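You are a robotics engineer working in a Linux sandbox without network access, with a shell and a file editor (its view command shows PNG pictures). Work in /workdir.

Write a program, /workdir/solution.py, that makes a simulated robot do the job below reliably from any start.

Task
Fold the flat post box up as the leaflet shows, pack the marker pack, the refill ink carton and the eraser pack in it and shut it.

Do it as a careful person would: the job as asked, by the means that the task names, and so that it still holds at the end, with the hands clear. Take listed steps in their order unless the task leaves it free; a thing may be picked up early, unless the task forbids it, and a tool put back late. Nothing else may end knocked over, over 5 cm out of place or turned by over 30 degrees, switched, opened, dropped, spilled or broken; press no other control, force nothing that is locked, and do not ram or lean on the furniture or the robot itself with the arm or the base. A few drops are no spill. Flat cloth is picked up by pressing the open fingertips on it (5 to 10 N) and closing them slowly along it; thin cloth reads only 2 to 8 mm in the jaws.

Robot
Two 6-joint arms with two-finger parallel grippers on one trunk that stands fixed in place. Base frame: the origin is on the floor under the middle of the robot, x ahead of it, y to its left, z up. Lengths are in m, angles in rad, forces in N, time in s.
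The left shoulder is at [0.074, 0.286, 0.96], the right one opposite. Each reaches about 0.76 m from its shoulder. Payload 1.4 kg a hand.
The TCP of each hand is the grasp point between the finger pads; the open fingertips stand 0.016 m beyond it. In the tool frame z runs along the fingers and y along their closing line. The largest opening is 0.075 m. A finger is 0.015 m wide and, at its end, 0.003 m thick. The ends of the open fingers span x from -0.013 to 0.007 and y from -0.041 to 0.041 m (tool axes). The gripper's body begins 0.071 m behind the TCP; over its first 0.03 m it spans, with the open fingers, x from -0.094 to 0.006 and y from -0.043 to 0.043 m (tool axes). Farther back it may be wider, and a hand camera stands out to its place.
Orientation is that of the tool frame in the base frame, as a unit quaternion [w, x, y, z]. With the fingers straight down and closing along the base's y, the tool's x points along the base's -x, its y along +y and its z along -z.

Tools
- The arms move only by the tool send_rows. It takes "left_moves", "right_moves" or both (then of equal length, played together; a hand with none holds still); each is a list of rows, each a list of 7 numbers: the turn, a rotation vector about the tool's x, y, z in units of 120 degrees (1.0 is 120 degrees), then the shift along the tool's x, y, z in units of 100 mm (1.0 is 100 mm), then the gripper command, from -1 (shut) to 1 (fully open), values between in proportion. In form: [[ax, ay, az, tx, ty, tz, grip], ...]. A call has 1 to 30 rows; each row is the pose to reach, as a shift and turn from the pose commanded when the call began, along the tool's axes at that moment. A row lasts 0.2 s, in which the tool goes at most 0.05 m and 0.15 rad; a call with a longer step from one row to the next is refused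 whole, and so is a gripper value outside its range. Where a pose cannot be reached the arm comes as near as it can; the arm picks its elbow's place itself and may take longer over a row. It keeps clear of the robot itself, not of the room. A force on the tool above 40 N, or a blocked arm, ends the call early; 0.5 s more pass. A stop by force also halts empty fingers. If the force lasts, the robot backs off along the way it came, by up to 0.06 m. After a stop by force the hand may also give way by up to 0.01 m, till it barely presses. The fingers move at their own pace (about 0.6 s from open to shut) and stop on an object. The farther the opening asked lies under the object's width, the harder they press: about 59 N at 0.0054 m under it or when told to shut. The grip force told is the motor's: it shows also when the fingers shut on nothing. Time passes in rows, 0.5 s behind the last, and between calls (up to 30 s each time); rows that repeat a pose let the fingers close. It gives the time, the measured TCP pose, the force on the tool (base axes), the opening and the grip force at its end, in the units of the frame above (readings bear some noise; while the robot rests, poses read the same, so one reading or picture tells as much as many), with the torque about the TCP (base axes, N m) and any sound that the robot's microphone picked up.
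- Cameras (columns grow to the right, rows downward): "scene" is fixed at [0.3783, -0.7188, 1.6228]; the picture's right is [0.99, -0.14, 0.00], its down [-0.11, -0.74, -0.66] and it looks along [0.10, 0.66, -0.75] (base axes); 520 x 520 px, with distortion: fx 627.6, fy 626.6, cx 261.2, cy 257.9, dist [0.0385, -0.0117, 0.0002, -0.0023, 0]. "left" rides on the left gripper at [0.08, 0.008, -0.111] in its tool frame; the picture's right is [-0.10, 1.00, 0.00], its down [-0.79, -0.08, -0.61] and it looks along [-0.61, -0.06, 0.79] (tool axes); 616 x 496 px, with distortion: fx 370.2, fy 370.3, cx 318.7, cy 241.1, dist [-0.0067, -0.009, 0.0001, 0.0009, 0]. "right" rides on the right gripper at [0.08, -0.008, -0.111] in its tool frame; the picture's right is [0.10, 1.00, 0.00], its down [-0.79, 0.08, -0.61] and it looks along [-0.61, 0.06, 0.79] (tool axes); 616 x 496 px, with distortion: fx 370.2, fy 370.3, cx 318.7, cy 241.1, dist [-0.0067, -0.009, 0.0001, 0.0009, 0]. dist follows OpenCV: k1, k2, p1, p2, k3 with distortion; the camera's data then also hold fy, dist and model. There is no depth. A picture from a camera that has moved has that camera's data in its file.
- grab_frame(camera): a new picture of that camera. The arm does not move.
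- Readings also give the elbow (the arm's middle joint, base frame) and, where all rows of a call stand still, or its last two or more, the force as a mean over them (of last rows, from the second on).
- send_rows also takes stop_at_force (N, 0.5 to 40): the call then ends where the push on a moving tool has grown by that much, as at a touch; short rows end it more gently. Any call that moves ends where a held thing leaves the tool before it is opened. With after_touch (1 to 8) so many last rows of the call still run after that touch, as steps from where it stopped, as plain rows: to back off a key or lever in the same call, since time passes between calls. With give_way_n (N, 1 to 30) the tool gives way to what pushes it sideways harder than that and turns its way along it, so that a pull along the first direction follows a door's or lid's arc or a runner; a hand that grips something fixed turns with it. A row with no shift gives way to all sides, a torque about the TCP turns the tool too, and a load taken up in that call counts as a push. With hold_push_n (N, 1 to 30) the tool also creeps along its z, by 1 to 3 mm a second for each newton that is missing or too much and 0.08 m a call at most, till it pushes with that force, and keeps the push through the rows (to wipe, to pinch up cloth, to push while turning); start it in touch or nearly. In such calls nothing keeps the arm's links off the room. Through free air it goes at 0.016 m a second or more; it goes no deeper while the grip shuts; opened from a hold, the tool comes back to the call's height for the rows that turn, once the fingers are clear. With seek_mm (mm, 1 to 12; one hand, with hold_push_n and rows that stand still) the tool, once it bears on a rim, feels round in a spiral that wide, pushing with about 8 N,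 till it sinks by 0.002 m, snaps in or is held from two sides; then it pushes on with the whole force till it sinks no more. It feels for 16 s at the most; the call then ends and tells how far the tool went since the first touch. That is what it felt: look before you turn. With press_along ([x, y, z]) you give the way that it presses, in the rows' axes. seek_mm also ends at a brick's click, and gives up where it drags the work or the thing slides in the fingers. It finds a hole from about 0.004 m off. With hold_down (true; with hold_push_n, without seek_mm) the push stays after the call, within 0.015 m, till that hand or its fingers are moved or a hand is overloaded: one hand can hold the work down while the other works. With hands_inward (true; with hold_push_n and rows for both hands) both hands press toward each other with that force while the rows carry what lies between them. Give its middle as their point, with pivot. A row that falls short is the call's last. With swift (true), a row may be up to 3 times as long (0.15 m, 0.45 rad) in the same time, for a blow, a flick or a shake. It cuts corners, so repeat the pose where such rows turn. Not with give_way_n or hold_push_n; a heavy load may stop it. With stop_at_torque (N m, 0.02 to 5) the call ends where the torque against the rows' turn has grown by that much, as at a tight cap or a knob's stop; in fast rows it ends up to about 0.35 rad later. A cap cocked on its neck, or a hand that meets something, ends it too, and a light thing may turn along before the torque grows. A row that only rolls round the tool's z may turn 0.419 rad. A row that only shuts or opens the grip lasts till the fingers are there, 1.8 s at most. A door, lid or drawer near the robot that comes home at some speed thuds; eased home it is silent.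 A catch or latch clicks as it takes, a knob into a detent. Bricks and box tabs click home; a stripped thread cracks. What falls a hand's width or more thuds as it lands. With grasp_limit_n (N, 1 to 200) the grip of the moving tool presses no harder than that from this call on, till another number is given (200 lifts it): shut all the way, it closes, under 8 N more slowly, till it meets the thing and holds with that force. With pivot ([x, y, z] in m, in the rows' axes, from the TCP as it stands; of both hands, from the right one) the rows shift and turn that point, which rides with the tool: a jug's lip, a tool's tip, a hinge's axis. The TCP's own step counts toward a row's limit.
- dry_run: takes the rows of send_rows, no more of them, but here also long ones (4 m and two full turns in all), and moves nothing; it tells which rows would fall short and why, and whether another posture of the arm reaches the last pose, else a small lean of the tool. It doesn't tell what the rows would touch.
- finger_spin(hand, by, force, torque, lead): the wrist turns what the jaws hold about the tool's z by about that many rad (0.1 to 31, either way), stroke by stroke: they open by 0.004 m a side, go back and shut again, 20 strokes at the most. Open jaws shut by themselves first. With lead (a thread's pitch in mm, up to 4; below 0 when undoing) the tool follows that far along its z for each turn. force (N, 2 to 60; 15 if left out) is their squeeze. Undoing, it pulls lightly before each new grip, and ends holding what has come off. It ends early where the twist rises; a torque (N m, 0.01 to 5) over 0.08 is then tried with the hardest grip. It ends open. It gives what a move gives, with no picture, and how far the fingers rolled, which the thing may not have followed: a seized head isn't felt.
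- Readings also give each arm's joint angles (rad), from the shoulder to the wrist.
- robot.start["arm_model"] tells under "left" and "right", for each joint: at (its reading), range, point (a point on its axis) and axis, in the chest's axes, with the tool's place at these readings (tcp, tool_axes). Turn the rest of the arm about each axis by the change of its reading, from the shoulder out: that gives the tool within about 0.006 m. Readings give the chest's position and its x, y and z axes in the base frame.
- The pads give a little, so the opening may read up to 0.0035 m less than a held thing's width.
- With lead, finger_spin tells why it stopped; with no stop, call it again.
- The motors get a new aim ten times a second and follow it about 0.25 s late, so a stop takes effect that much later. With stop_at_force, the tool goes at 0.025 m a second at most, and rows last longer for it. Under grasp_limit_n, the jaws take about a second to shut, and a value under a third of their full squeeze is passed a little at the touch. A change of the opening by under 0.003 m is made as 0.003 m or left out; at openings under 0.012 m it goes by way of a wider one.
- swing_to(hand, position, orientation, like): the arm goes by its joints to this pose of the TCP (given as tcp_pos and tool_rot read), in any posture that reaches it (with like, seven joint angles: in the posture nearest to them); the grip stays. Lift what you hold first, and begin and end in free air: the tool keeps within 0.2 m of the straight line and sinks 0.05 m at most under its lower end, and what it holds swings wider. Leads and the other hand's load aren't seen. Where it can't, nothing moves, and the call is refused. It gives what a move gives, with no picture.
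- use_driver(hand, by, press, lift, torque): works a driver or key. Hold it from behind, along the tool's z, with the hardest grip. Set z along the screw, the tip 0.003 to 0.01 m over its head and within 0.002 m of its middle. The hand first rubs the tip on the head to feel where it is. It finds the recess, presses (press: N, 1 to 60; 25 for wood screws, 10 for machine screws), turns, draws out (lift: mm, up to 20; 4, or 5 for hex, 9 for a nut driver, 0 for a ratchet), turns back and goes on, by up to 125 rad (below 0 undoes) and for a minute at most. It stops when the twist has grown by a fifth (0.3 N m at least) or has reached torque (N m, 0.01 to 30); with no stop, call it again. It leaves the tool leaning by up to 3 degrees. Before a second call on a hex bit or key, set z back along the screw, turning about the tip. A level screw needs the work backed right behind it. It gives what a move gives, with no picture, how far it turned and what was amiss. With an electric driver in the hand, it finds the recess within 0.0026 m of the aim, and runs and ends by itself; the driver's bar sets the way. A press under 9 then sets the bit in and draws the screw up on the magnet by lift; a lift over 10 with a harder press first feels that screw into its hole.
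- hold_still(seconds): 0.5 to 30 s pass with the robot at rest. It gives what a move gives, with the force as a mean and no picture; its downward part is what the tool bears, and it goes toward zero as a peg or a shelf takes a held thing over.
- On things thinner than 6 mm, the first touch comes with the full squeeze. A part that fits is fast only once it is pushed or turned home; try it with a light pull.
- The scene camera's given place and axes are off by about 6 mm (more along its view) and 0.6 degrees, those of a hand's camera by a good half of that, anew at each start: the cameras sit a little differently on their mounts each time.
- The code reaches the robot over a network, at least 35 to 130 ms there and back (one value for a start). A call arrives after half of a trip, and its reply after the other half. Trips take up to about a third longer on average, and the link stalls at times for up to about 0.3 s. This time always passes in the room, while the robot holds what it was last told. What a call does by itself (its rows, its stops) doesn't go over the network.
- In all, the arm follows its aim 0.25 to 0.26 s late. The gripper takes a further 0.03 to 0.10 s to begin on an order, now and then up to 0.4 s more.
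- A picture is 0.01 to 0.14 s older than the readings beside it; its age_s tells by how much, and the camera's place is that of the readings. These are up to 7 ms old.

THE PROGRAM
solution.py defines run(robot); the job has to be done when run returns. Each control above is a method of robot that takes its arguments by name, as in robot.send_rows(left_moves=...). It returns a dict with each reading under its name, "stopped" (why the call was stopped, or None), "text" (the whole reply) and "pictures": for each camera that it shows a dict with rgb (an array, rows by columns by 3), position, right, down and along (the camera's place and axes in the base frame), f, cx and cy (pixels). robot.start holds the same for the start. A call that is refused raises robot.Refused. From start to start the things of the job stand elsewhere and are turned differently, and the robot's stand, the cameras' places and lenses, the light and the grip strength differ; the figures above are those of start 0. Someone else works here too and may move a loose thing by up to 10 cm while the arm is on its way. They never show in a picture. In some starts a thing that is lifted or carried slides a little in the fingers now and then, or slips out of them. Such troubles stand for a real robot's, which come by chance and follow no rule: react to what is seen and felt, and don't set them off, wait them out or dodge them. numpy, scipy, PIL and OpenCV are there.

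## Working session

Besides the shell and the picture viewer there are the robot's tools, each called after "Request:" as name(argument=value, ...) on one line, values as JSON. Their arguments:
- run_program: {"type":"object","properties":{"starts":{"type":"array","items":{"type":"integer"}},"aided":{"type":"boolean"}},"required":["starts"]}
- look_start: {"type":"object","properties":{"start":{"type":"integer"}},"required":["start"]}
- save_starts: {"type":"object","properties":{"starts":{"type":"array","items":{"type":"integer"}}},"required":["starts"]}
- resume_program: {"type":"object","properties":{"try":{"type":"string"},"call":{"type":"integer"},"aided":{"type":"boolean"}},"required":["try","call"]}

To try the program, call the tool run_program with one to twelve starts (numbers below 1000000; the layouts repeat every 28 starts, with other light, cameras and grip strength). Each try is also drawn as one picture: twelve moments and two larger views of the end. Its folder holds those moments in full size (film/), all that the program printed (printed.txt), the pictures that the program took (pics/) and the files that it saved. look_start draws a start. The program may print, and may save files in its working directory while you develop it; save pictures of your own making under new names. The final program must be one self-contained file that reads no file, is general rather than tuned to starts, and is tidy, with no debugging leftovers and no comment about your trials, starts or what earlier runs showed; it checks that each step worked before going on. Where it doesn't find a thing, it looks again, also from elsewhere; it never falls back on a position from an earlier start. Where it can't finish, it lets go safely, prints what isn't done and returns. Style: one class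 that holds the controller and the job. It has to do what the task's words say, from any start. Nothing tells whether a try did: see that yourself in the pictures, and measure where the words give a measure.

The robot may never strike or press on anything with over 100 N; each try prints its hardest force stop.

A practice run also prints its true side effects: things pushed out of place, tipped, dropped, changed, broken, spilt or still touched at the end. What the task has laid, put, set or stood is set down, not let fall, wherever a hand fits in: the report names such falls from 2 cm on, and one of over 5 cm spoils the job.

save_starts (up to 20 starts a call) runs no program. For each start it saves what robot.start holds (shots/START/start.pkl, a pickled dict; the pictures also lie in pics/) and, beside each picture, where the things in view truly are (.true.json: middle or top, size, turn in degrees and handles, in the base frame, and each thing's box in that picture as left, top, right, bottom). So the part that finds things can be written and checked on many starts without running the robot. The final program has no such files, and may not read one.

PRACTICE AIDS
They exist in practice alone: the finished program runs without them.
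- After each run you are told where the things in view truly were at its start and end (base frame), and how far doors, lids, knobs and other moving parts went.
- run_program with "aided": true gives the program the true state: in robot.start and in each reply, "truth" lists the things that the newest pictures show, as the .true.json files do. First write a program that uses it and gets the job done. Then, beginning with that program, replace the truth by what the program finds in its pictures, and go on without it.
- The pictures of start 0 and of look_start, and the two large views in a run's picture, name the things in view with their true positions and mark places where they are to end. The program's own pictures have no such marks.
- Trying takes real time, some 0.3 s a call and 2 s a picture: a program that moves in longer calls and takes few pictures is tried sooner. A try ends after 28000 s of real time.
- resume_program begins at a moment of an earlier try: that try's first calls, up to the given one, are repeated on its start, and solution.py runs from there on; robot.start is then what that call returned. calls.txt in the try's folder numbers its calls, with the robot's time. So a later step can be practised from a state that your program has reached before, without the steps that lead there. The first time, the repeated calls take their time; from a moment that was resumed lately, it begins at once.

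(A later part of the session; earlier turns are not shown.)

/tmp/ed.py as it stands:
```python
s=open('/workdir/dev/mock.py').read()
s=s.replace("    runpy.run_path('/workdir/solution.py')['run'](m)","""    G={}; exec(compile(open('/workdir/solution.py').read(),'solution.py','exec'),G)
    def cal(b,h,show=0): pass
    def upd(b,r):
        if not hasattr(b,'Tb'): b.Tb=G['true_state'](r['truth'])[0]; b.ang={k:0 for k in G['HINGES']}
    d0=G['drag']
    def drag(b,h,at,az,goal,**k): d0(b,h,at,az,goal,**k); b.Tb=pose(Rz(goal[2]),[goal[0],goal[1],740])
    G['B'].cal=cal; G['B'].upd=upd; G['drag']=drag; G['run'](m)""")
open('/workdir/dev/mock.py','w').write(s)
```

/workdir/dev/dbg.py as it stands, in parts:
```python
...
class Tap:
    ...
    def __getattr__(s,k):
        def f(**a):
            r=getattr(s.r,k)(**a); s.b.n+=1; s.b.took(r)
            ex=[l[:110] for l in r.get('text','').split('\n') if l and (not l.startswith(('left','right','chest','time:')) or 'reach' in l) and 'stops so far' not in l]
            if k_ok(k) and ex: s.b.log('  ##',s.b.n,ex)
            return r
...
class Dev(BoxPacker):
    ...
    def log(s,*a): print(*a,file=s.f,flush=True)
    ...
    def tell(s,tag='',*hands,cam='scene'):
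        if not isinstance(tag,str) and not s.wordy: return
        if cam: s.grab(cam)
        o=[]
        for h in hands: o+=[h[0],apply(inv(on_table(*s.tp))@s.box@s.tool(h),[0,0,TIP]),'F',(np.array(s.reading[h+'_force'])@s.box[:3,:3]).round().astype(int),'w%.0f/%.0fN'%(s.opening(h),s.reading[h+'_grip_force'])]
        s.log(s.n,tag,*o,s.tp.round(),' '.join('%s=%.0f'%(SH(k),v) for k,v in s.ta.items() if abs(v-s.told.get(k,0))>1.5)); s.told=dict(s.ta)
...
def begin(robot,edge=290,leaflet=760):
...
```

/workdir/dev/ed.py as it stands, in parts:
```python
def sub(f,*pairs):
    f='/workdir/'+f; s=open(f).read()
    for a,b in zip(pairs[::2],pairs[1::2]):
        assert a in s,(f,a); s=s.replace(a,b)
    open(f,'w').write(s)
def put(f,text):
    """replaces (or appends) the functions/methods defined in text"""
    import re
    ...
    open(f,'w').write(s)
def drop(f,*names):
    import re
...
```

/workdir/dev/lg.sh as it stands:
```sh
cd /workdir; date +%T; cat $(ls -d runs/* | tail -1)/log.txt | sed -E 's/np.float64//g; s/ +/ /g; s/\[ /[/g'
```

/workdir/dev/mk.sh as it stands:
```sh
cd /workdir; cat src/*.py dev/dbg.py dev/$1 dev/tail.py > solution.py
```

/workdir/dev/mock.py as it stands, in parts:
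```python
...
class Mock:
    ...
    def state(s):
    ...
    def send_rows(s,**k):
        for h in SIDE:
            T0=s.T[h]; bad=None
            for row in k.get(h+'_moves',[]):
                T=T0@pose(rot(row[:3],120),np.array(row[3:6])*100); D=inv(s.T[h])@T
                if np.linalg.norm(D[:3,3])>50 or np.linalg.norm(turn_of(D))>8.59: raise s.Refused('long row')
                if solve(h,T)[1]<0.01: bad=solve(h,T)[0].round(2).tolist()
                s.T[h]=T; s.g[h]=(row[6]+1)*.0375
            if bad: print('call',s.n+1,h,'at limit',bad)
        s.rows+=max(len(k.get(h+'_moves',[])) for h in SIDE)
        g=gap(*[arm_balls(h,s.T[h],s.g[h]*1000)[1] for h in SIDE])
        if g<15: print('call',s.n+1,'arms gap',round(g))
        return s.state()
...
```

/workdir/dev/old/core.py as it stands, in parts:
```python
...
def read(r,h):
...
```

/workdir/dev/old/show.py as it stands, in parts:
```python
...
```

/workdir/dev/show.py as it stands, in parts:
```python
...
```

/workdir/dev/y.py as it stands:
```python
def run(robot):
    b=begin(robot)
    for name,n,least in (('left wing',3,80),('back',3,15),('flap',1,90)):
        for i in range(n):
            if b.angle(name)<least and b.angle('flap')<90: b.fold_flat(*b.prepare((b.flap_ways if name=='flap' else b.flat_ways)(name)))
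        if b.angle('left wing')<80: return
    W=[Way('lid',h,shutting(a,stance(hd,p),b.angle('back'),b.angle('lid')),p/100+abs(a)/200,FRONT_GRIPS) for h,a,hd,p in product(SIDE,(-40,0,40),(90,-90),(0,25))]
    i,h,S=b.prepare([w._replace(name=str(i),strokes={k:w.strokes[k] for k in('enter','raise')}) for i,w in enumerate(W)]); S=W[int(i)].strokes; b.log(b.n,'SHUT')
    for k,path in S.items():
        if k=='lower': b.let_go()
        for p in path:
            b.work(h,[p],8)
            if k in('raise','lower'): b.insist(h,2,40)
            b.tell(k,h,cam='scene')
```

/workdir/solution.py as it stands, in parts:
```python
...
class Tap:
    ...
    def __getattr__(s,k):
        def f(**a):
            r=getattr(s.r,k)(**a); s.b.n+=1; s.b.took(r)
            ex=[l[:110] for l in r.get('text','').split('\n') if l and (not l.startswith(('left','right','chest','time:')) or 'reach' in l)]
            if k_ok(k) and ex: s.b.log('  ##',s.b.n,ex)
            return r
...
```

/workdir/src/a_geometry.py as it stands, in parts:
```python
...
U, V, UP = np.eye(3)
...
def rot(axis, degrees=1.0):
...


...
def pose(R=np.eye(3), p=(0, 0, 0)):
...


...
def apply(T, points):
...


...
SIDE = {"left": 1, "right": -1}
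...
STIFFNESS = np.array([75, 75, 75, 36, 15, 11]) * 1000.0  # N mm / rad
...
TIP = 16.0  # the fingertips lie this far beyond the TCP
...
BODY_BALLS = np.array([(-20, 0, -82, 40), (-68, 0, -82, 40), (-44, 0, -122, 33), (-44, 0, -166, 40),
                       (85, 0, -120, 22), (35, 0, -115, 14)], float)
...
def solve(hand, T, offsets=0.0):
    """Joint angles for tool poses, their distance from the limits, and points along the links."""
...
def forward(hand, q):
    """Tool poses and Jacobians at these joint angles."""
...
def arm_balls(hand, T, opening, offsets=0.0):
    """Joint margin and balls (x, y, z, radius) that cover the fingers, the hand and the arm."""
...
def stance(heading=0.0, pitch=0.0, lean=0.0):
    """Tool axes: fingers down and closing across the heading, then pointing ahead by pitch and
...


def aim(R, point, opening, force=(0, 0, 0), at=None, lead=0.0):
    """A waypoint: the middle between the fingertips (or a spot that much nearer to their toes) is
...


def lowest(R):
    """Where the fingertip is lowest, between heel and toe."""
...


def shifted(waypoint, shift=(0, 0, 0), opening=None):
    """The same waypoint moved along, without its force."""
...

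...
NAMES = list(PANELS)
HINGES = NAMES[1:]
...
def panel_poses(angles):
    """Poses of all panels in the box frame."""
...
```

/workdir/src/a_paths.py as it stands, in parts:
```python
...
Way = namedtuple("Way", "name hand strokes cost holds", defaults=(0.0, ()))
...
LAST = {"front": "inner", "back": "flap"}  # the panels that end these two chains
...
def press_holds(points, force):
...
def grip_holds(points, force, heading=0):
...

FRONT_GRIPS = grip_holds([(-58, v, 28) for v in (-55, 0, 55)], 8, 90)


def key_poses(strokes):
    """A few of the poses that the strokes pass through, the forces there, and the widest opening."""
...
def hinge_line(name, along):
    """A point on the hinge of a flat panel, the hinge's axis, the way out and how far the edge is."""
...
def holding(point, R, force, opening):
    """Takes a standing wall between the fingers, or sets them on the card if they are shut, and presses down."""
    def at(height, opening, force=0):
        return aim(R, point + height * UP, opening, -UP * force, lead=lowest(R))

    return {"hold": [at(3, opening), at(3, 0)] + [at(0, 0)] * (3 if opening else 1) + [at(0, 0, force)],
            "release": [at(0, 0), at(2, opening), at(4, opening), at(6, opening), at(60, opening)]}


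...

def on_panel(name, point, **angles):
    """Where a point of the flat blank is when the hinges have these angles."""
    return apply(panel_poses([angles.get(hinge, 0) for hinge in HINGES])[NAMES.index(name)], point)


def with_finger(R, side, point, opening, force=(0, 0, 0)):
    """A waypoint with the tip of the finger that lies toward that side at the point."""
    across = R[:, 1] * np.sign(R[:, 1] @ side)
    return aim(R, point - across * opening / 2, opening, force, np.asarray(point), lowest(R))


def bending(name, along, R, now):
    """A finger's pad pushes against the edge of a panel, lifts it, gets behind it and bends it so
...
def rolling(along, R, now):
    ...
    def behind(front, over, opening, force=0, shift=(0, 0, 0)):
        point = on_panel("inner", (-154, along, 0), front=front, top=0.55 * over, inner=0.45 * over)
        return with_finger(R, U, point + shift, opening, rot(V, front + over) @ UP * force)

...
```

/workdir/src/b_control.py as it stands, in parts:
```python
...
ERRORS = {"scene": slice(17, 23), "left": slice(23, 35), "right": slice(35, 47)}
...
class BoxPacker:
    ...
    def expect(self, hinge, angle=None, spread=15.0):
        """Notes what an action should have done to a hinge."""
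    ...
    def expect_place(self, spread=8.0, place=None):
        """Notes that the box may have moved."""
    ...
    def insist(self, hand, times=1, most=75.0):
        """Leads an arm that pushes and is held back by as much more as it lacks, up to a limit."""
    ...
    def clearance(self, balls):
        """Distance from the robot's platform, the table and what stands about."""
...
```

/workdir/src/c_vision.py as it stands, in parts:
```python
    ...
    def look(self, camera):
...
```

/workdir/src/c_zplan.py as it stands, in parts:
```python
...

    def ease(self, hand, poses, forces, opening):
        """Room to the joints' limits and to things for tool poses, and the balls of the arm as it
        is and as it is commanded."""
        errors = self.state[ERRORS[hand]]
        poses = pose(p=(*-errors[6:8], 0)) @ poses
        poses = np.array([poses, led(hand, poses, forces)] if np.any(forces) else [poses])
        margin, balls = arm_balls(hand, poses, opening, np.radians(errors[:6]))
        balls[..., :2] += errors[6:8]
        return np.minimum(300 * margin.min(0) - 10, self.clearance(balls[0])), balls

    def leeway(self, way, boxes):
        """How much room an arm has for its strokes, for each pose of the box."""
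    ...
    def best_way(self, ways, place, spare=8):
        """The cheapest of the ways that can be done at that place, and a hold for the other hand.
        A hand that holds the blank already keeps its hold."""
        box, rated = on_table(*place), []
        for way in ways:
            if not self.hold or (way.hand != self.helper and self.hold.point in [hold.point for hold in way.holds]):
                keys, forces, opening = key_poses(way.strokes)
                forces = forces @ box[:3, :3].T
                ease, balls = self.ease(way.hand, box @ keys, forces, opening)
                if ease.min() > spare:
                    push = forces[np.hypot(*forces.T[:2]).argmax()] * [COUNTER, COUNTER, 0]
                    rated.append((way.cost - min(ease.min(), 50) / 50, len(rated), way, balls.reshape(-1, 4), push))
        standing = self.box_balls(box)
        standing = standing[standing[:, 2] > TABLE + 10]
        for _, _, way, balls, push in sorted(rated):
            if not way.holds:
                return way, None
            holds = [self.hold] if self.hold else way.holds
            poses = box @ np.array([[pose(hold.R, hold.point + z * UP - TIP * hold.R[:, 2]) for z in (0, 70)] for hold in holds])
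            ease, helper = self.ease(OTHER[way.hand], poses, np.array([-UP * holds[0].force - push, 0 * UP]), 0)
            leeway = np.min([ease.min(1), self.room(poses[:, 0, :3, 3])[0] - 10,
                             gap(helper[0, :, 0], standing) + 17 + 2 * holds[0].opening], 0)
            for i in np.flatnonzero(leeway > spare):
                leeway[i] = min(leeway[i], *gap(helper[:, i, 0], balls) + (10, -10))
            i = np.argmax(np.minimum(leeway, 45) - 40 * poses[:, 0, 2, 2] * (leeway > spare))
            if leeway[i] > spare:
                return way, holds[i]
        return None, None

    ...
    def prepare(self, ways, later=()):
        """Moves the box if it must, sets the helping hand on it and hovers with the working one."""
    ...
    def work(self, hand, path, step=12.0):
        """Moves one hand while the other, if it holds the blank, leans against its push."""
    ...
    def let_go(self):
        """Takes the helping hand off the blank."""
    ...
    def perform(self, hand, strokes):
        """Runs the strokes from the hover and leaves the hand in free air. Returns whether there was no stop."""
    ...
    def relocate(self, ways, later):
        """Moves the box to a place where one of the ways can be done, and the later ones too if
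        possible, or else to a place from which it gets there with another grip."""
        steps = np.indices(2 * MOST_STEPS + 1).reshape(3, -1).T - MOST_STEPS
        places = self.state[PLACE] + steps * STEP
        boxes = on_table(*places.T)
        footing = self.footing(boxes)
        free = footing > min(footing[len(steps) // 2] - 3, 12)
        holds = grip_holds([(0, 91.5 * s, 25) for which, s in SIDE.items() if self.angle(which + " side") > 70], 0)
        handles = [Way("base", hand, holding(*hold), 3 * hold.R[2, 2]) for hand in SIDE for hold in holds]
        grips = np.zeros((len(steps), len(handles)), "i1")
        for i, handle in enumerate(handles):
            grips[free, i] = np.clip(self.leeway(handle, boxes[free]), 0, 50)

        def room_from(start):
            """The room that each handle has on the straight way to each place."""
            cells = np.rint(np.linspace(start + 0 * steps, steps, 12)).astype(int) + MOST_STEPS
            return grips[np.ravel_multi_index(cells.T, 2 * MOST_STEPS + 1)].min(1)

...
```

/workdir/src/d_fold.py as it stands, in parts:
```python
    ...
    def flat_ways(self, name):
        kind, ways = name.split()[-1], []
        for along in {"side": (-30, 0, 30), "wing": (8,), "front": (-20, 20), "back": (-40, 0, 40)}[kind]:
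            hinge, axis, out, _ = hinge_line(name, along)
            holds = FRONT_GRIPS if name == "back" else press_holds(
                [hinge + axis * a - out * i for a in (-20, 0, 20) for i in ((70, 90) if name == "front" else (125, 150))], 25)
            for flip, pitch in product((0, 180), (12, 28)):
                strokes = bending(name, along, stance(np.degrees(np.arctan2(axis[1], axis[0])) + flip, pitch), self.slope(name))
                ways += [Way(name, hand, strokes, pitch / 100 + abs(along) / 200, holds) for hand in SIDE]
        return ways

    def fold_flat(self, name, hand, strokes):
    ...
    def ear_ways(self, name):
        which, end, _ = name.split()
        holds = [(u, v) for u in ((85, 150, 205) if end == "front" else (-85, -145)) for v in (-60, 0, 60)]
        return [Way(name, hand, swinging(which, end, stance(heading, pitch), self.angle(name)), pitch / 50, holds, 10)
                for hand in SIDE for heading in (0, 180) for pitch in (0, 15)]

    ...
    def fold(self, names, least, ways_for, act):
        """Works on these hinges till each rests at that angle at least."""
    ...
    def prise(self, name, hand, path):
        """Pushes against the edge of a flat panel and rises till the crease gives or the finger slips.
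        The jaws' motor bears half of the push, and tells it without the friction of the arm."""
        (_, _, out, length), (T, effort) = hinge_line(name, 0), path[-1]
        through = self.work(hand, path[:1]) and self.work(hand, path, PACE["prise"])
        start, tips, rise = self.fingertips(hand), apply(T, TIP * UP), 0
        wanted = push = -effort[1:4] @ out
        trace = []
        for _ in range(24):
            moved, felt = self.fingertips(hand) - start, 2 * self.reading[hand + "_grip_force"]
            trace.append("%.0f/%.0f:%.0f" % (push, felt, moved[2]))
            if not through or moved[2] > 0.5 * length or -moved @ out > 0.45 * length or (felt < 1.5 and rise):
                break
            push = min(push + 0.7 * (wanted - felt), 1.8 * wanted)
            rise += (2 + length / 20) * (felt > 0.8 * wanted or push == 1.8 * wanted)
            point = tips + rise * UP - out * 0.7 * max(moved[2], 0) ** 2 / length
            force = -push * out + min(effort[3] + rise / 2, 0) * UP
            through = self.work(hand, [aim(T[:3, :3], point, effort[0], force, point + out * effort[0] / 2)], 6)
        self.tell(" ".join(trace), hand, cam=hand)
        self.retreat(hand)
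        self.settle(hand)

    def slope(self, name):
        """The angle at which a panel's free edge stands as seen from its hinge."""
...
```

```bash
cd /workdir; python3 - <<'E'
exec(open('dev/ed.py').read())
sub('dev/dbg.py',"('left','right','chest','time:')) or 'reach' in l)]","('left','right','chest','time:')) or 'reach' in l) and 'stops so far' not in l]")
E
ls runs | tail -5; sh dev/lg.sh | grep -v 'stops so far' | tail -32 | cut -c1-220
```

```text
047_start0
048_start0
049_start0
050_start0
051_start0
400 9/7:0 11/7:-1 12/7:-0 13/9:-0 14/7:17 15/10:19 15/8:31 16/9:44 15/8:57 16/9:73 16/7:86 16/6:101 l [202.4 -0.3 107.3] F [8 0 2] w44/3N [470. 136. 124.] back=7 lid=39 flap=6
402 look l 0.78 [-1.3 -0.3 0.3] back=-1(-0) lid=13
way back left [-0.3 -0.2 -0.9] [-58 55 28] [-0. -0.6 -0.8]
408 enter l [239.2 -5.8 24.3] F [2 3 2] w44/0N [470. 136. 124.] back=-0 lid=12 flap=1
419 release l [213. -5.7 163.1] F [-2 -1 -3] w44/0N [471. 137. 124.] lid=16
420 look l 0.79 [-1. 2. 0.3] back=-1(-0) lid=18(16)
way back left [-0.3 -0.2 -0.9] [-58 55 28] [-0. -0.6 -0.8]
426 enter l [238.2 -6.8 35.7] F [2 1 1] w44/0N [471. 137. 124.] 
436 release l [213.3 -5. 164.4] F [-2 0 -2] w44/0N [471. 137. 124.] 
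437 look l 0.79 [-1. 2.8 0.4] back=-1(-0) lid=19(17)
way flap left [-0.6 -0.1 -0.8] [-58 55 28] [-0. -0.6 -0.8]
439 look l 0.76 [-1.6 3.4 0.3] 
443 grip l [241.3 -5.2 43.7] F [1 1 1] w2/60N [470. 139. 125.] lid=10 flap=44
445 pull l [212.9 -3.6 27.6] F [5 6 7] w2/59N [471. 139. 124.] lid=0 flap=111
461 release l [208.1 -5.9 83.8] F [1 0 -3] w34/0N [472. 139. 124.] lid=7 flap=100
462 look l 0.80 [-3.4 1.4 -0.3] back=-2(-0) lid=11(7) flap=104(100)
way 6 left [-0.5 -0. -0.9] [-58 55 28] [-0. -0.6 -0.8]
465 SHUT
467 enter l [242.4 3.2 15.7] F [-1 3 3] w0/45N [472. 139. 124.] 
469 enter l [236.7 1.8 1.1] F [3 4 11] w0/45N [472. 139. 124.] 
471 enter l [235.2 1.6 1.3] F [12 -1 12] w0/46N [472. 139. 124.] 
473 raise l [193.8 3.2 75. ] F [2 0 -3] w0/46N [473. 139. 124.] lid=31
477 raise l [86.2 3.4 92. ] F [7 0 6] w0/45N [477. 136. 123.] back=16 lbe=94 lid=91
481 raise l [35.6 30.3 86.4] F [4 2 3] w0/46N [494. 118. 120.] back=23 lbe=153 lid=116 lw=115 rw=110
485 raise l [62. 9.8 75.8] F [-4 -4 -1] w0/45N [493. 119. 120.] back=12 lw=110 rw=107
489 lower l [118.3 13.5 65.1] F [4 2 0] w0/45N [526. 62. 118.] back=9 lbe=91 rbe=92 lid=82 lw=97 rw=89
493 lower l [126.6 13.4 55.3] F [5 4 0] w0/45N [531. 52. 119.] 
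497 lower l [129.4 11.8 47.1] F [0 -1 0] w0/45N [533. 50. 120.] 
499 press l [147.4 38.2 55.1] F [9 5 0] w0/46N [465. -30. 65.] back=7 lid=70
501 press l [148.2 41.3 33.8] F [4 -1 8] w0/46N [464. -32. 66.] back=4 lid=77 tilt=4 flap=90
503 release l [148.3 42.3 46.7] F [3 0 -2] w0/46N [464. -31. 65.] back=6 lid=73 tilt=2 flap=95
505 release l [144.1 42.8 107.8] F [0 -1 -2] w0/45N [464. -30. 64.] lid=71
```

```bash
cd /workdir; ls v | head -50; python3 dev/show.py 051 | tr ' ' '\n' | tail -25 | tr '\n' ' '; python3 dev/show.py 051 467 462
```

```text
a.png
all0.png
all12.png
all24.png
leaf.png
420l 422l 426l 436l 437l 439l 443l 445l 461l 462l 464l 467s 469s 471s 473s 477s 481s 485s 489s 493s 497s 499s 501s 503s 505s 
```

View /workdir/v/a.png

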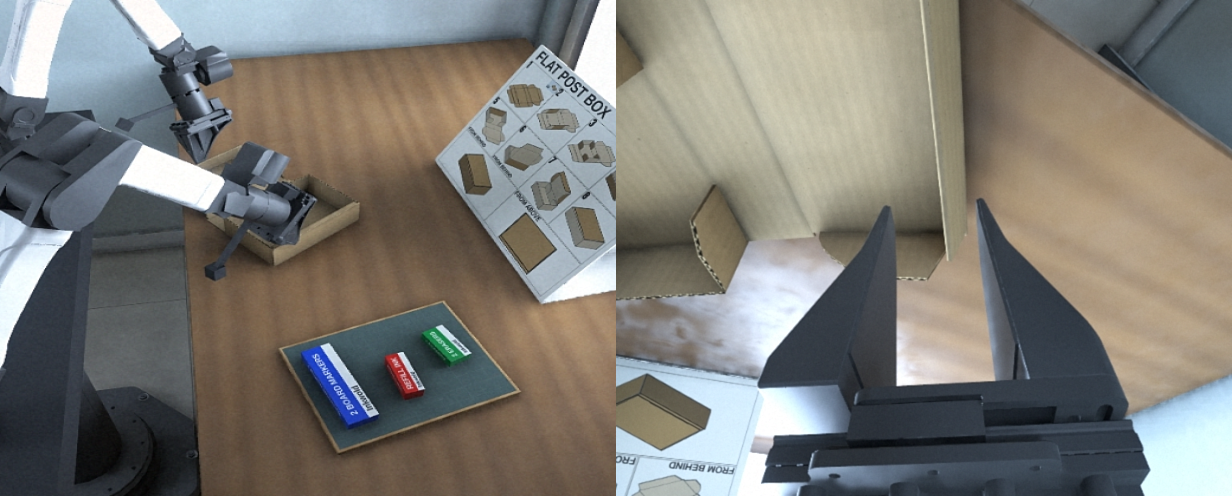

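View /workdir/v/leaf.png

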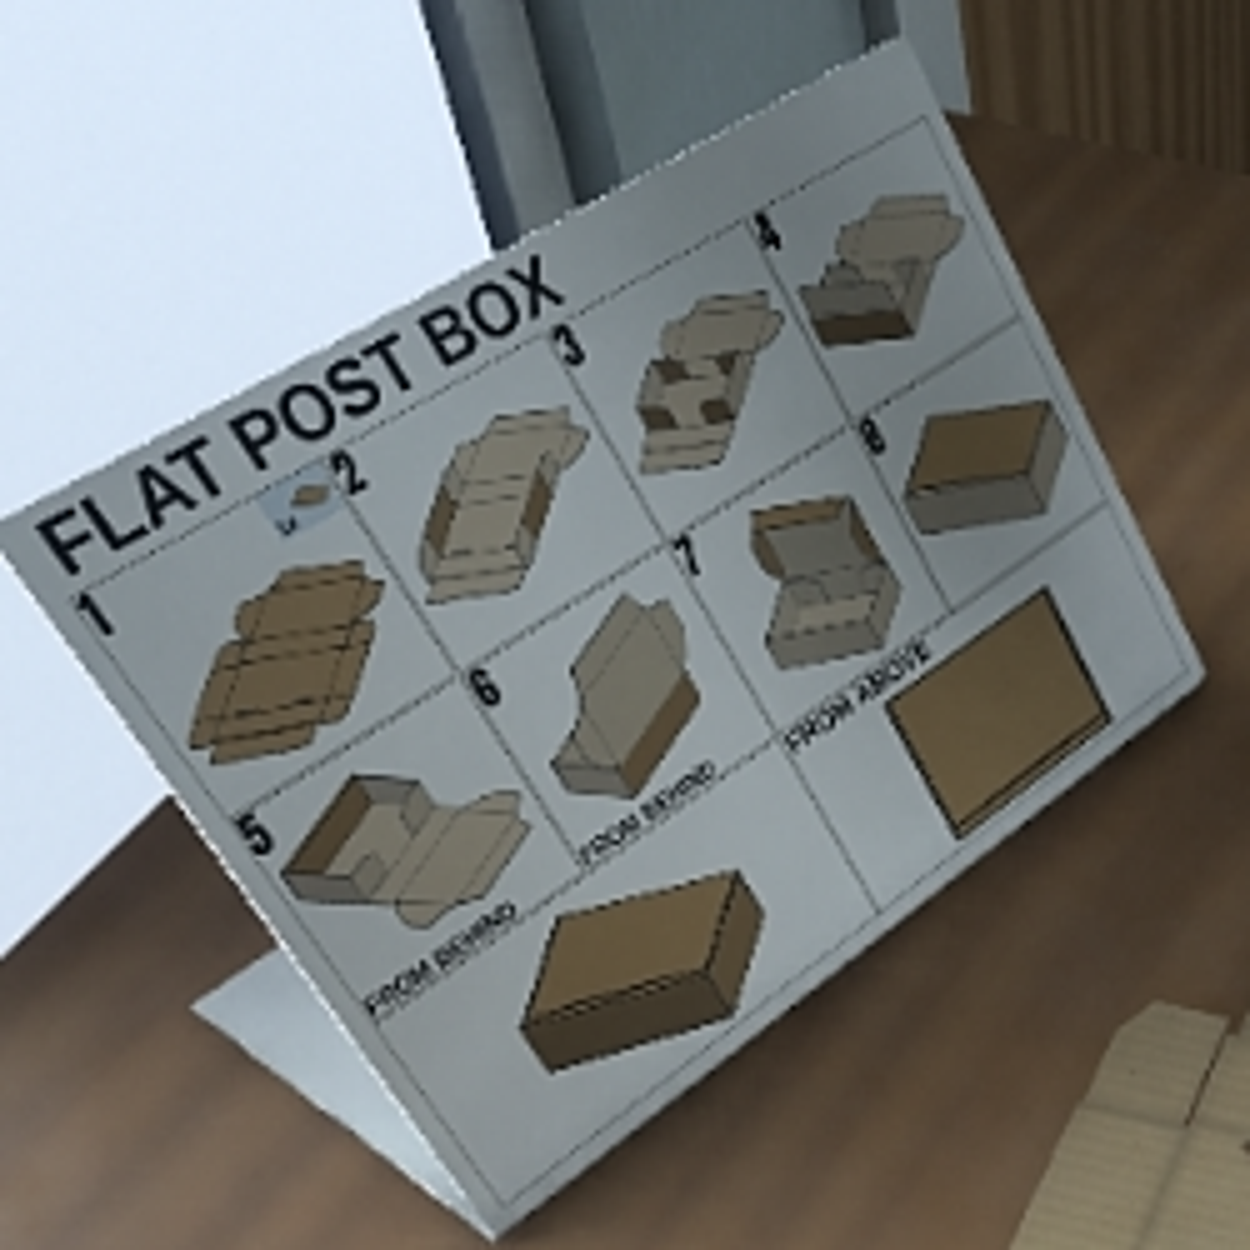

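```bash
cd /workdir; python3 - <<'E'
import json
T=json.load(open('shots/0/pics/000_scene.true.json'))
for t in T['things']:
    print({k:v for k,v in t.items() if k not in('box',)}) if t['name'] in ('flat post box','marker pack','refill ink carton','eraser pack') or 'lid' in t['name'] or 'back wall' in t['name'] or not t['name'].startswith('flat') else None
print([k for k in T if k!='things'])
E
tail -c 1500 runs/051_start0/printed.txt
```

```text
{'name': 'flat post box', 'centre': [0.441, 0.028, 0.741], 'size': [0.183, 0.123, 0.003], 'yaw': -80.0, 'tilt': 0, 'foot_top_z': [0.74, 0.743]}
{'name': 'marker pack', 'centre': [0.481, -0.239, 0.758], 'size': [0.142, 0.042, 0.018], 'yaw': 106.0, 'tilt': 0, 'foot_top_z': [0.749, 0.767]}
{'name': 'refill ink carton', 'centre': [0.568, -0.238, 0.76], 'size': [0.072, 0.026, 0.022], 'yaw': 99.0, 'tilt': 0, 'foot_top_z': [0.749, 0.771]}
{'name': 'eraser pack', 'centre': [0.639, -0.19, 0.757], 'size': [0.066, 0.034, 0.017], 'yaw': 111.0, 'tilt': 0, 'foot_top_z': [0.749, 0.766]}
{'name': 'flat post box back wall', 'centre': [0.525, 0.043, 0.741], 'moves': 'turns', 'axis': [0.17, -0.99, 0.0], 'pivot': [0.501, 0.039, 0.741], 'now': -0.0, 'shut_open': [90.0, 0.0]}
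{'name': 'flat post box lid', 'centre': [0.605, 0.056, 0.741], 'moves': 'turns', 'axis': [0.17, -0.99, 0.0], 'pivot': [0.549, 0.047, 0.741], 'now': -0.0, 'shut_open': [90.0, 0.0]}
['time_s']
```

```bash
cd /workdir; cp -r src bak/src4; grep -v 'stops so far' runs/050_start0/log.txt | sed -E 's/np.float64//g; s/ +/ /g; s/\[ /[/g' | cut -c1-200 | head -12; grep -v 'stops so far' runs/049_start0/log.txt | sed -E 's/np.float64//g; s/ +/ /g; s/\[ /[/g' | cut -c1-220 | grep -A8 'way back' | head -24;  tail -3 runs/043_start0/log.txt | cut -c1-200
```

```text
resumed 047_start0 302
CRASH AttributeError("Can't get local object 'run.<locals>.<lambda>'") [('prepare', 988), ('let_go', 1020), ('move', 641), ('play', 1219), ('mark', 1212)]
way back left [-0.2 -0.2 -1. ] [-58 55 28] [-0. -0.6 -0.8]
364 pushed l [240. -1.3 6.3] F [7 1 3] w44/3N r [-55. 53.5 33.6] F [-3 3 14] w9/59N [469. 139. 126.] inner=96
368 110 l [195.4 -3.2 111.2] F [1 0 -3] w44/0N [470. 139. 126.] 
370 look l 0.80 [-2. 0.7 0. ] back=-1(-0) lid=1(0)
way back left [-0.2 -0.2 -1. ] [-58 55 28] [-0. -0.6 -0.8]
376 pushed l [240.3 -1. 6.8] F [7 4 1] w44/3N r [-54.9 53.1 34. ] F [-3 2 12] w9/59N [471. 139. 126.] 
381 123 l [195.2 -3.4 124.8] F [1 0 -2] w44/0N [471. 139. 126.] lid=3
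383 look l 0.80 [-1.3 1.2 0. ] back=-2(-0) lid=4
way back left [-0.3 -0.2 -0.9] [-58 55 28] [-0. -0.6 -0.8]
389 enter l [241.3 -6. 10. ] F [4 4 4] w44/0N [471. 139. 126.] 
391 [0. 0. 0.] l [216.1 -4.9 103.8] F [1 0 -4] w44/1N [472. 140. 126.] back=14 lid=18 flap=2
394 [-3. 0. 1.] l [175.2 -5. 148. ] F [3 0 0] w41/1N [472. 140. 126.] lid=25
396 [-3. 1. 1.] l [112.8 -4.5 177.6] F [2 0 0] w38/1N [472. 139. 126.] back=36 lid=42
398 [-3. 1. 1.] l [23.5 -4. 185.5] F [8 4 -3] w35/0N [472. 140. 126.] back=53 lbe=87 lid=55
400 release l [213.6 -6.1 163.8] F [-3 -2 -2] w44/0N [472. 140. 126.] back=21 lbe=86 lid=25 flap=2
401 look l 0.79 [-3.4 3.5 0.1] back=21(21) lid=25(25)
way flap left [-0.6 -0.1 -0.8] [-58 55 28] [-0. -0.6 -0.8]
217 p22 r [-60.3 -11.7  49.9] F [-5  4 26] w0/44N [404. 174.  91.] inner=94 top=85
  ## 218 ["left joints allow a turn about the tool's z of: [1.396, -1.222]", "right joints allow a turn about the tool's z of: [1.222, -1.047]"]
219 g r [-61.3 -14.1  71.6] F [-3  2 -4] w0/44N [405. 174.  91.] 
```

```bash
cd /workdir; python3 - <<'E'
exec(open('dev/ed.py').read())
drop('src/a_paths.py','pulling','shutting','on_panel')
sub('src/a_paths.py','def with_finger(','''def folded(name, **angles):
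    """Pose of a panel when the hinges have these angles."""
    return panel_poses([angles.get(hinge, 0) for hinge in HINGES])[NAMES.index(name)]


def with_finger(''',
'on_panel("inner", (-154, along, 0), front=front, top=0.55 * over, inner=0.45 * over)','apply(folded("inner", front=front, top=0.55 * over, inner=0.45 * over), (-154, along, 0))',
'''FRONT_GRIPS = grip_holds([(-58, v, 28) for v in (-55, 0, 55)], 8, 90)''','''FRONT_GRIPS = grip_holds([(-58, v, 28) for v in (-55, 0, 55)], 8, 90)
CORNER_GRIPS = [hold for hold in FRONT_GRIPS if hold.R[1, 2] * hold.point[1] < -30]  # clear of the closing lid
BASE_PRESSES = [hold for hold in press_holds([(20, v) for v in (-30, 0, 30)], 25)  # clear of the upright lid
                if ((BODY_BALLS[:, :3] - TIP * UP) @ hold.R[0] + BODY_BALLS[:, 3]).max() < 50]''',
'at(6, opening), at(60, opening)]}','at(6, opening),\n                        shifted(at(20, opening), -45 * R[:, 2])]}')
put('src/a_paths.py','''
def pinched(name, along, R, back, lid, angle, force=(0, 0, 0), opening=0):
    """A waypoint with the flap or a wing of the lid between the fingers."""
    hinge, _, out, _ = hinge_line(name, along)
    T = folded(name, back=back, lid=lid, **{name: angle})
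    tilt = Rotation.align_vectors([T[:3, 2]], [-out])[0].as_matrix()
    return aim(tilt @ R, apply(T, hinge + 24 * out), opening, force, lead=lowest(R))


def pinching(name, along, R, back, lid, now):
    """Brings one finger under the flap or a wing of the lid, and pinches it."""
    hinge, _, out, length = hinge_line(name, along)
    angle = np.clip(now, *np.array([42, 125]) - (back + lid) * (name == "flap"))
    shut = [pinched(name, along, R, back, lid, angle, opening=opening) for opening in (14, 0, 0)]

    def under(far):
        u, v, z = apply(folded(name, back=back, lid=lid, **{name: now}), hinge + far * out - 13 * UP)
        return with_finger(shut[0][0][:3, :3], out, (u, v, max(z, 0)), 44, -3 * UP * (z < 0))

    return [under(length + 20), under(length - 6)] + shut


def lifting(along, R, back, lid, flap):
    """Pulls the lid up taut by its flap, which bends the crease of the back wall."""
    def taut(back, lid, force):
        return pinched("flap", along, R, back, lid, 0, rot(-V, back + lid) @ U * force)

    rest = pinched("flap", along, R, 22, 20, 5)
    return {"grip": pinching("flap", along, R, back, lid, flap),
            "pull": [taut(18, 30, 2), taut(22, 50, 5), taut(58, 17, 8), taut(58, 17, 8)],
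            "release": [taut(40, 20, 0), rest] + [shifted(rest, -far * rest[0][:3, 2], 36) for far in (0, 4, 45)]}


def pulling(name, along, R, back, lid, now):
    """Pinches the flap or a wing of the raised lid, turns it in while it lays the lid down, and presses it flat."""
    rest = bending(name, along, R, 125)
    return {"grip": pinching(name, along, R, back, lid, now),
            "pull": [pinched(name, along, R, back * share, lid * share, max(angle - (back + lid) * share * (name == "flap"), now),
                             -force * UP) for share, angle, force in ((0.7, 65, 3), (0.35, 85, 5), (0, 100, 6), (0, 122, 6))],
            "bend": rest["bend"], "release": rest["release"]}


def shutting(along, R, back, lid):
    """The shut fingers lift the lid by its front corner, then push low on it, so that the back wall
    stands up before the lid comes down."""
    def at(back, lid, far, force=0.0, drag=0.3, shift=(0, 0, 0)):
        Q = rot(V, np.interp(back + lid, (110, 160), (35, 22))) @ R
        u, v, z = apply(folded("lid", back=back, lid=lid), (109.6 + far, along, 0)) + shift
        return aim(Q, np.array([u, v, max(z, 2)]), 0, rot(-V, back + lid) @ (UP + U * drag) * force, lead=lowest(Q))

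    return {"enter": [at(back, lid, 113, shift=(20, 0, 10)), at(back, lid, 113, shift=(12, 0, -16)),
                      at(back, lid, 113, 1, -0.5, (-4, 0, -16))],
            "raise": [at(max(back, 35), max(lid, 25), 85, 2), at(65, max(lid, 22), 36, 3), at(90, 28, 34, 6), at(90, 48, 34, 7),
                      at(90, 60, 45, 6), at(90, 64, 75, 4)],
            "lower": [at(88, 78, 75, 4, -0.2), at(90, 90, 75, 8, 0), at(90, 90, 75, 20, 0)],
            "release": [at(90, 90, 75, shift=(0, 0, height)) for height in (3, 60)]}
''')
sub('src/c_zplan.py','np.array([-UP * holds[0].force - push, 0 * UP]), 0)','np.array([(-UP * hold.force - push, 0 * UP) for hold in holds]), 0)',
'+ 17 + 2 * holds[0].opening], 0)','+ [17 + 2 * hold.opening for hold in holds]], 0)',
'''if self.angle(which + " side") > 70], 0)
''','''if self.angle(which + " side") > 70], 0)
        holds += grip_holds([(-58, 0, 28)], 0, 90) * (int(self.angle("inner")) > 70)
''')
drop('src/d_fold.py','flap_ways')
sub('src/d_fold.py','holds = FRONT_GRIPS if name == "back"','holds = BASE_PRESSES if name == "back"','moved[2] > 0.5 * length','moved[2] > 0.68 * length',
'''        holds = [(u, v) for u in ((85, 150, 205) if end == "front" else (-85, -145)) for v in (-60, 0, 60)]''','''        holds = press_holds(list(product((85, 150, 205) if end == "front" else (-85, -145), (-60, 0, 60))), 10)''','pitch / 50, holds, 10)','pitch / 50, holds)')
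put('src/d_fold.py','''
    def lid_ways(self, name):
        if name == "back" and self.slope(name) < 2.5:
            return self.flat_ways(name)
        now, ways = [self.angle(hinge) for hinge in ("back", "lid", LAST.get(name, name))], []
        for along, flip, pitch in product((5,) if "wing" in name else (-40, 0, 40), (0, 180), (5, 25)):
            R = stance(flip + 90 * ("wing" not in name), pitch)
            strokes = lifting(along, R, *now) if name == "back" else pulling(name, along, R, *now)
            holds = BASE_PRESSES + FRONT_GRIPS * (name != "back")
            ways += [Way(name, hand, strokes, pitch / 100 + abs(along) / 200, holds) for hand in SIDE]
        return ways

    def fold_lid(self, name, hand, strokes):
        if "prise" in strokes:
            return self.fold_flat(name, hand, strokes)
        self.perform(hand, strokes)
        for hinge, angle in ({"back": 22, "lid": 20, "flap": 5} if name == "back" else {"back": 15, "lid": 13, name: 92}).items():
            self.expect(hinge, angle)
        self.expect_place()
        self.look(hand)

    def shut_ways(self):
        return [Way("lid", hand, shutting(along, stance(heading, pitch), self.angle("back"), self.angle("lid")),
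                    pitch / 100 + abs(along) / 200, CORNER_GRIPS)
                for hand, along, heading, pitch in product(SIDE, (-45, 0, 45), (90, -90), (0, 25))]
''')
open('dev/y.py','w').write('''def run(robot):
    b=begin(robot); b.look('scene')
    if b.angle('left wing')+b.angle('right wing')<20: b.fold(['back'],12,b.lid_ways,b.fold_lid)
    b.fold(['left wing','right wing'],80,b.lid_ways,b.fold_lid)
    b.fold(['flap'],92,b.lid_ways,b.fold_lid)
    i,h,S=b.prepare(b.shut_ways()); b.log(b.n,'SHUT')
    for k,path in S.items():
        if k=='lower': b.let_go()
        for p in path:
            b.work(h,[p],8)
            if k in('raise','lower'): b.insist(h,2,30)
            if k!='enter': b.tell(k,h,cam='scene')
''')
E
python3 -c "import scipy;print(scipy.__version__)"; sh dev/mk.sh y.py; time python3 dev/mock.py 043 223
```

```text
1.16.1
call 253 arms gap -1
call 254 arms gap 1
resumed 043_start0 218
way back left [-0.2 -0.2 -1. ] [20.   0.   2.8] [ 0.4 -0.2 -0.9]
carry to [554.2  73.6 150.8] left 0 
way right wing left [-0.5  0.6 -0.6] [-58  55  28] [-0.  -0.6 -0.8]
way left wing left [-0.2 -0.6 -0.8] [-58  55  28] [-0.  -0.6 -0.8]
way flap left [-0.7 -0.4 -0.6] [-58  55  28] [-0.  -0.6 -0.8]
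way lid left [-0.6 -0.  -0.8] [-58  55  28] [-0.  -0.6 -0.8]
276 SHUT
 mock ok 302 calls 122.0 s
real	0m8.436s
user	0m6.082s
sys	0m2.087s
```

```bash
cd /workdir; cat > /tmp/dbg1.py <<'E'
import sys; sys.argv=['x','043','223']
src=open('/workdir/dev/mock.py').read().replace("if g<15: print('call',s.n+1,'arms gap',round(g))","""if g<25:
            A,B=[arm_balls(h,s.T[h],s.g[h]*1000)[1] for h in SIDE]; D=np.linalg.norm(A[:,None,:3]-B[None,:,:3],axis=-1)-A[:,None,3]-B[None,:,3]; i,j=np.unravel_index(D.argmin(),D.shape)
            print('call',s.n+1,'gap',round(g),i,j,[f.name for f in traceback.extract_stack()][4:-3])""")
exec(src)
E
python3 /tmp/dbg1.py | cut -c1-200 | head
```

```text
call 253 gap -1 17 21 ['fold', 'prepare', 'approach', 'travel', 'play', 'play', '<genexpr>']
call 254 gap 1 17 21 ['fold', 'prepare', 'approach', 'move', 'play', 'play', '<genexpr>']
call 255 gap 17 17 21 ['fold', 'fold_lid', 'perform', 'move', 'play', 'play', '<genexpr>']
call 256 gap 22 17 20 ['fold', 'fold_lid', 'perform', 'work', 'move', 'play', 'play', '<genexpr>']
call 301 gap 19 14 2 ['work', 'move', 'play', 'play', '<genexpr>']
resumed 043_start0 218
way back left [-0.2 -0.2 -1. ] [20.   0.   2.8] [ 0.4 -0.2 -0.9]
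carry to [554.2  73.6 150.8] left 0 
way right wing left [-0.5  0.6 -0.6] [-58  55  28] [-0.  -0.6 -0.8]
way left wing left [-0.2 -0.6 -0.8] [-58  55  28] [-0.  -0.6 -0.8]
```

```bash
cd /workdir; python3 - <<'E'
exec(open('dev/ed.py').read())
put('src/a_geometry.py','''
def led(hand, T, force, offsets):
    """The poses that have to be commanded for the fingertips to exert these forces."""
    q = solve(hand, T)[0] - offsets
    return forward(hand, q + (force[..., None] * forward(hand, q)[1][..., :3, :]).sum(-2) / STIFFNESS)[0]
''')
put('src/c_zplan.py','''
    def ease(self, hand, poses, forces, opening):
        """Room to the joints' limits and to things for tool poses, and the balls of the arm as it
        is and as it is commanded."""
        errors = self.state[ERRORS[hand]]
        poses, offsets = pose(p=(*-errors[6:8], 0)) @ poses, np.radians(errors[:6])
        margin, balls = arm_balls(hand, poses, opening, offsets)
        led_margin, led_balls = arm_balls(hand, led(hand, poses, forces, offsets), opening) if np.any(forces) else (margin, balls)
        balls = balls + (*errors[6:8], 0, 0)
        return np.minimum(300 * np.minimum(margin, led_margin) - 10, self.clearance(balls)), np.array([balls, led_balls])
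''')
E
sh dev/mk.sh y.py; python3 /tmp/dbg1.py | cut -c1-200 | head -20
```

```text
call 254 gap 21 16 21 ['fold', 'prepare', 'approach', 'move', 'play', 'play', '<genexpr>']
call 301 gap 19 14 2 ['work', 'move', 'play', 'play', '<genexpr>']
resumed 043_start0 218
way back left [-0.2 -0.2 -1. ] [20.   0.   2.8] [ 0.4 -0.2 -0.9]
carry to [554.2  73.6 150.8] left 0 
way right wing left [-0.5  0.6 -0.6] [-58  55  28] [-0.  -0.6 -0.8]
way left wing left [-0.5 -0.4 -0.7] [-58  55  28] [-0.  -0.6 -0.8]
way flap left [-0.7 -0.4 -0.6] [-58  55  28] [-0.  -0.6 -0.8]
way lid left [-0.6 -0.  -0.8] [-58  55  28] [-0.  -0.6 -0.8]
276 SHUT
 mock ok 302 calls 121.8 s
```

Request:
resume_program(try="043_start0", call=223, aided=true)

```text
start 0: the program ran to its end; ended at 704 s after 180 calls; force stops 0; side effects: post box is still touched; picture: runs/052_start0/film.png
truly, at the start (base frame, m): flat post box middle [0.441, 0.028, 0.741], turned -80.0 degrees; marker pack middle [0.481, -0.239, 0.758], turned 106.0 degrees; flat post box inside top [0.442, 0.029, 0.743], turned -80.0 degrees; refill ink carton middle [0.568, -0.238, 0.76], turned 99.0 degrees; eraser pack middle [0.639, -0.19, 0.757], turned 111.0 degrees; flat post box inner wall middle [0.303, 0.005, 0.741], turned to -0.0 degrees (shut 90.0, open 0.0); flat post box wall top middle [0.329, 0.009, 0.741], turned to -0.0 degrees (shut 90.0, open 0.0); flat post box front wall middle [0.356, 0.014, 0.741], turned to -0.0 degrees (shut 90.0, open 0.0); flat post box left front ear middle [0.335, 0.128, 0.741], turned to -0.0 degrees (shut 90.0, open 0.0); flat post box right front ear middle [0.374, -0.1, 0.741], turned to -0.0 degrees (shut 90.0, open 0.0); flat post box left side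 middle [0.421, 0.142, 0.741], turned to 0.0 degrees (shut 90.0, open 0.0); flat post box right side middle [0.46, -0.086, 0.741], turned to 0.0 degrees (shut 90.0, open 0.0); flat post box back wall middle [0.525, 0.043, 0.741], turned to -0.0 degrees (shut 90.0, open 0.0); flat post box left back ear middle [0.505, 0.156, 0.741], turned to 0.0 degrees (shut 90.0, open 0.0); flat post box right back ear middle [0.544, -0.071, 0.741], turned to 0.0 degrees (shut 90.0, open 0.0); flat post box lid middle [0.605, 0.056, 0.741], turned to -0.0 degrees (shut 90.0, open 0.0)
truly, at the end (base frame, m): flat post box middle [0.436, 0.18, 0.741], turned -32.0 degrees; marker pack middle [0.481, -0.239, 0.758], turned 106.0 degrees; flat post box inside top [0.437, 0.182, 0.743], turned -32.0 degrees; refill ink carton middle [0.568, -0.238, 0.76], turned 99.0 degrees; eraser pack middle [0.639, -0.19, 0.757], turned 111.0 degrees; flat post box left lid wing middle [0.444, 0.366, 0.78], turned to 74.8 degrees (shut 90.0, open 0.0); flat post box left back ear middle [0.413, 0.266, 0.766], turned to 85.2 degrees (shut 90.0, open 0.0); flat post box left side middle [0.358, 0.229, 0.766], turned to 88.9 degrees (shut 90.0, open 0.0); flat post box inner wall middle [0.408, 0.134, 0.767], turned to 94.5 degrees (shut 90.0, open 0.0); flat post box back wall middle [0.482, 0.253, 0.745], turned to 7.3 degrees (shut 90.0, open 0.0); flat post box front wall middle [0.404, 0.128, 0.766], turned to 89.4 degrees (shut 90.0, open 0.0); flat post box wall top middle [0.406, 0.131, 0.79], turned to 84.7 degrees (shut 90.0, open 0.0); flat post box right back ear middle [0.524, 0.198, 0.766], turned to 84.7 degrees (shut 90.0, open 0.0); flat post box right side middle [0.515, 0.132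, 0.766], turned to 89.0 degrees (shut 90.0, open 0.0); flat post box lid middle [0.523, 0.319, 0.763], turned to 9.0 degrees (shut 90.0, open 0.0); flat post box lid flap middle [0.561, 0.381, 0.785], turned to 1.2 degrees (shut 90.0, open 0.0)
truly, parts that move: flat post box inner wall turns from 90 (shut) to 0 (open) degrees: -0 at the start, -0 to 105.7 on the way, 94.5 at the end; flat post box wall top turns from 90 (shut) to 0 (open) degrees: -0 at the start, -0.1 to 90.9 on the way, 84.7 at the end; flat post box front wall turns from 90 (shut) to 0 (open) degrees: -0 at the start, -2.6 to 91.7 on the way, 89.4 at the end; flat post box left front ear turns from 90 (shut) to 0 (open) degrees: -0 at the start, -39.3 to 162.3 on the way, 89.6 at the end; flat post box right front ear turns from 90 (shut) to 0 (open) degrees: -0 at the start, -33.2 to 162.8 on the way, 89.6 at the end; flat post box left side turns from 90 (shut) to 0 (open) degrees: 0 at the start, 0 to 150.1 on the way, 88.9 at the end; flat post box right side turns from 90 (shut) to 0 (open) degrees: 0 at the start, 0 to 148.4 on the way, 89 at the end; flat post box back wall turns from 90 (shut) to 0 (open) degrees: -0 at the start, -1.9 to 55 on the way, 7.3 at the end
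```

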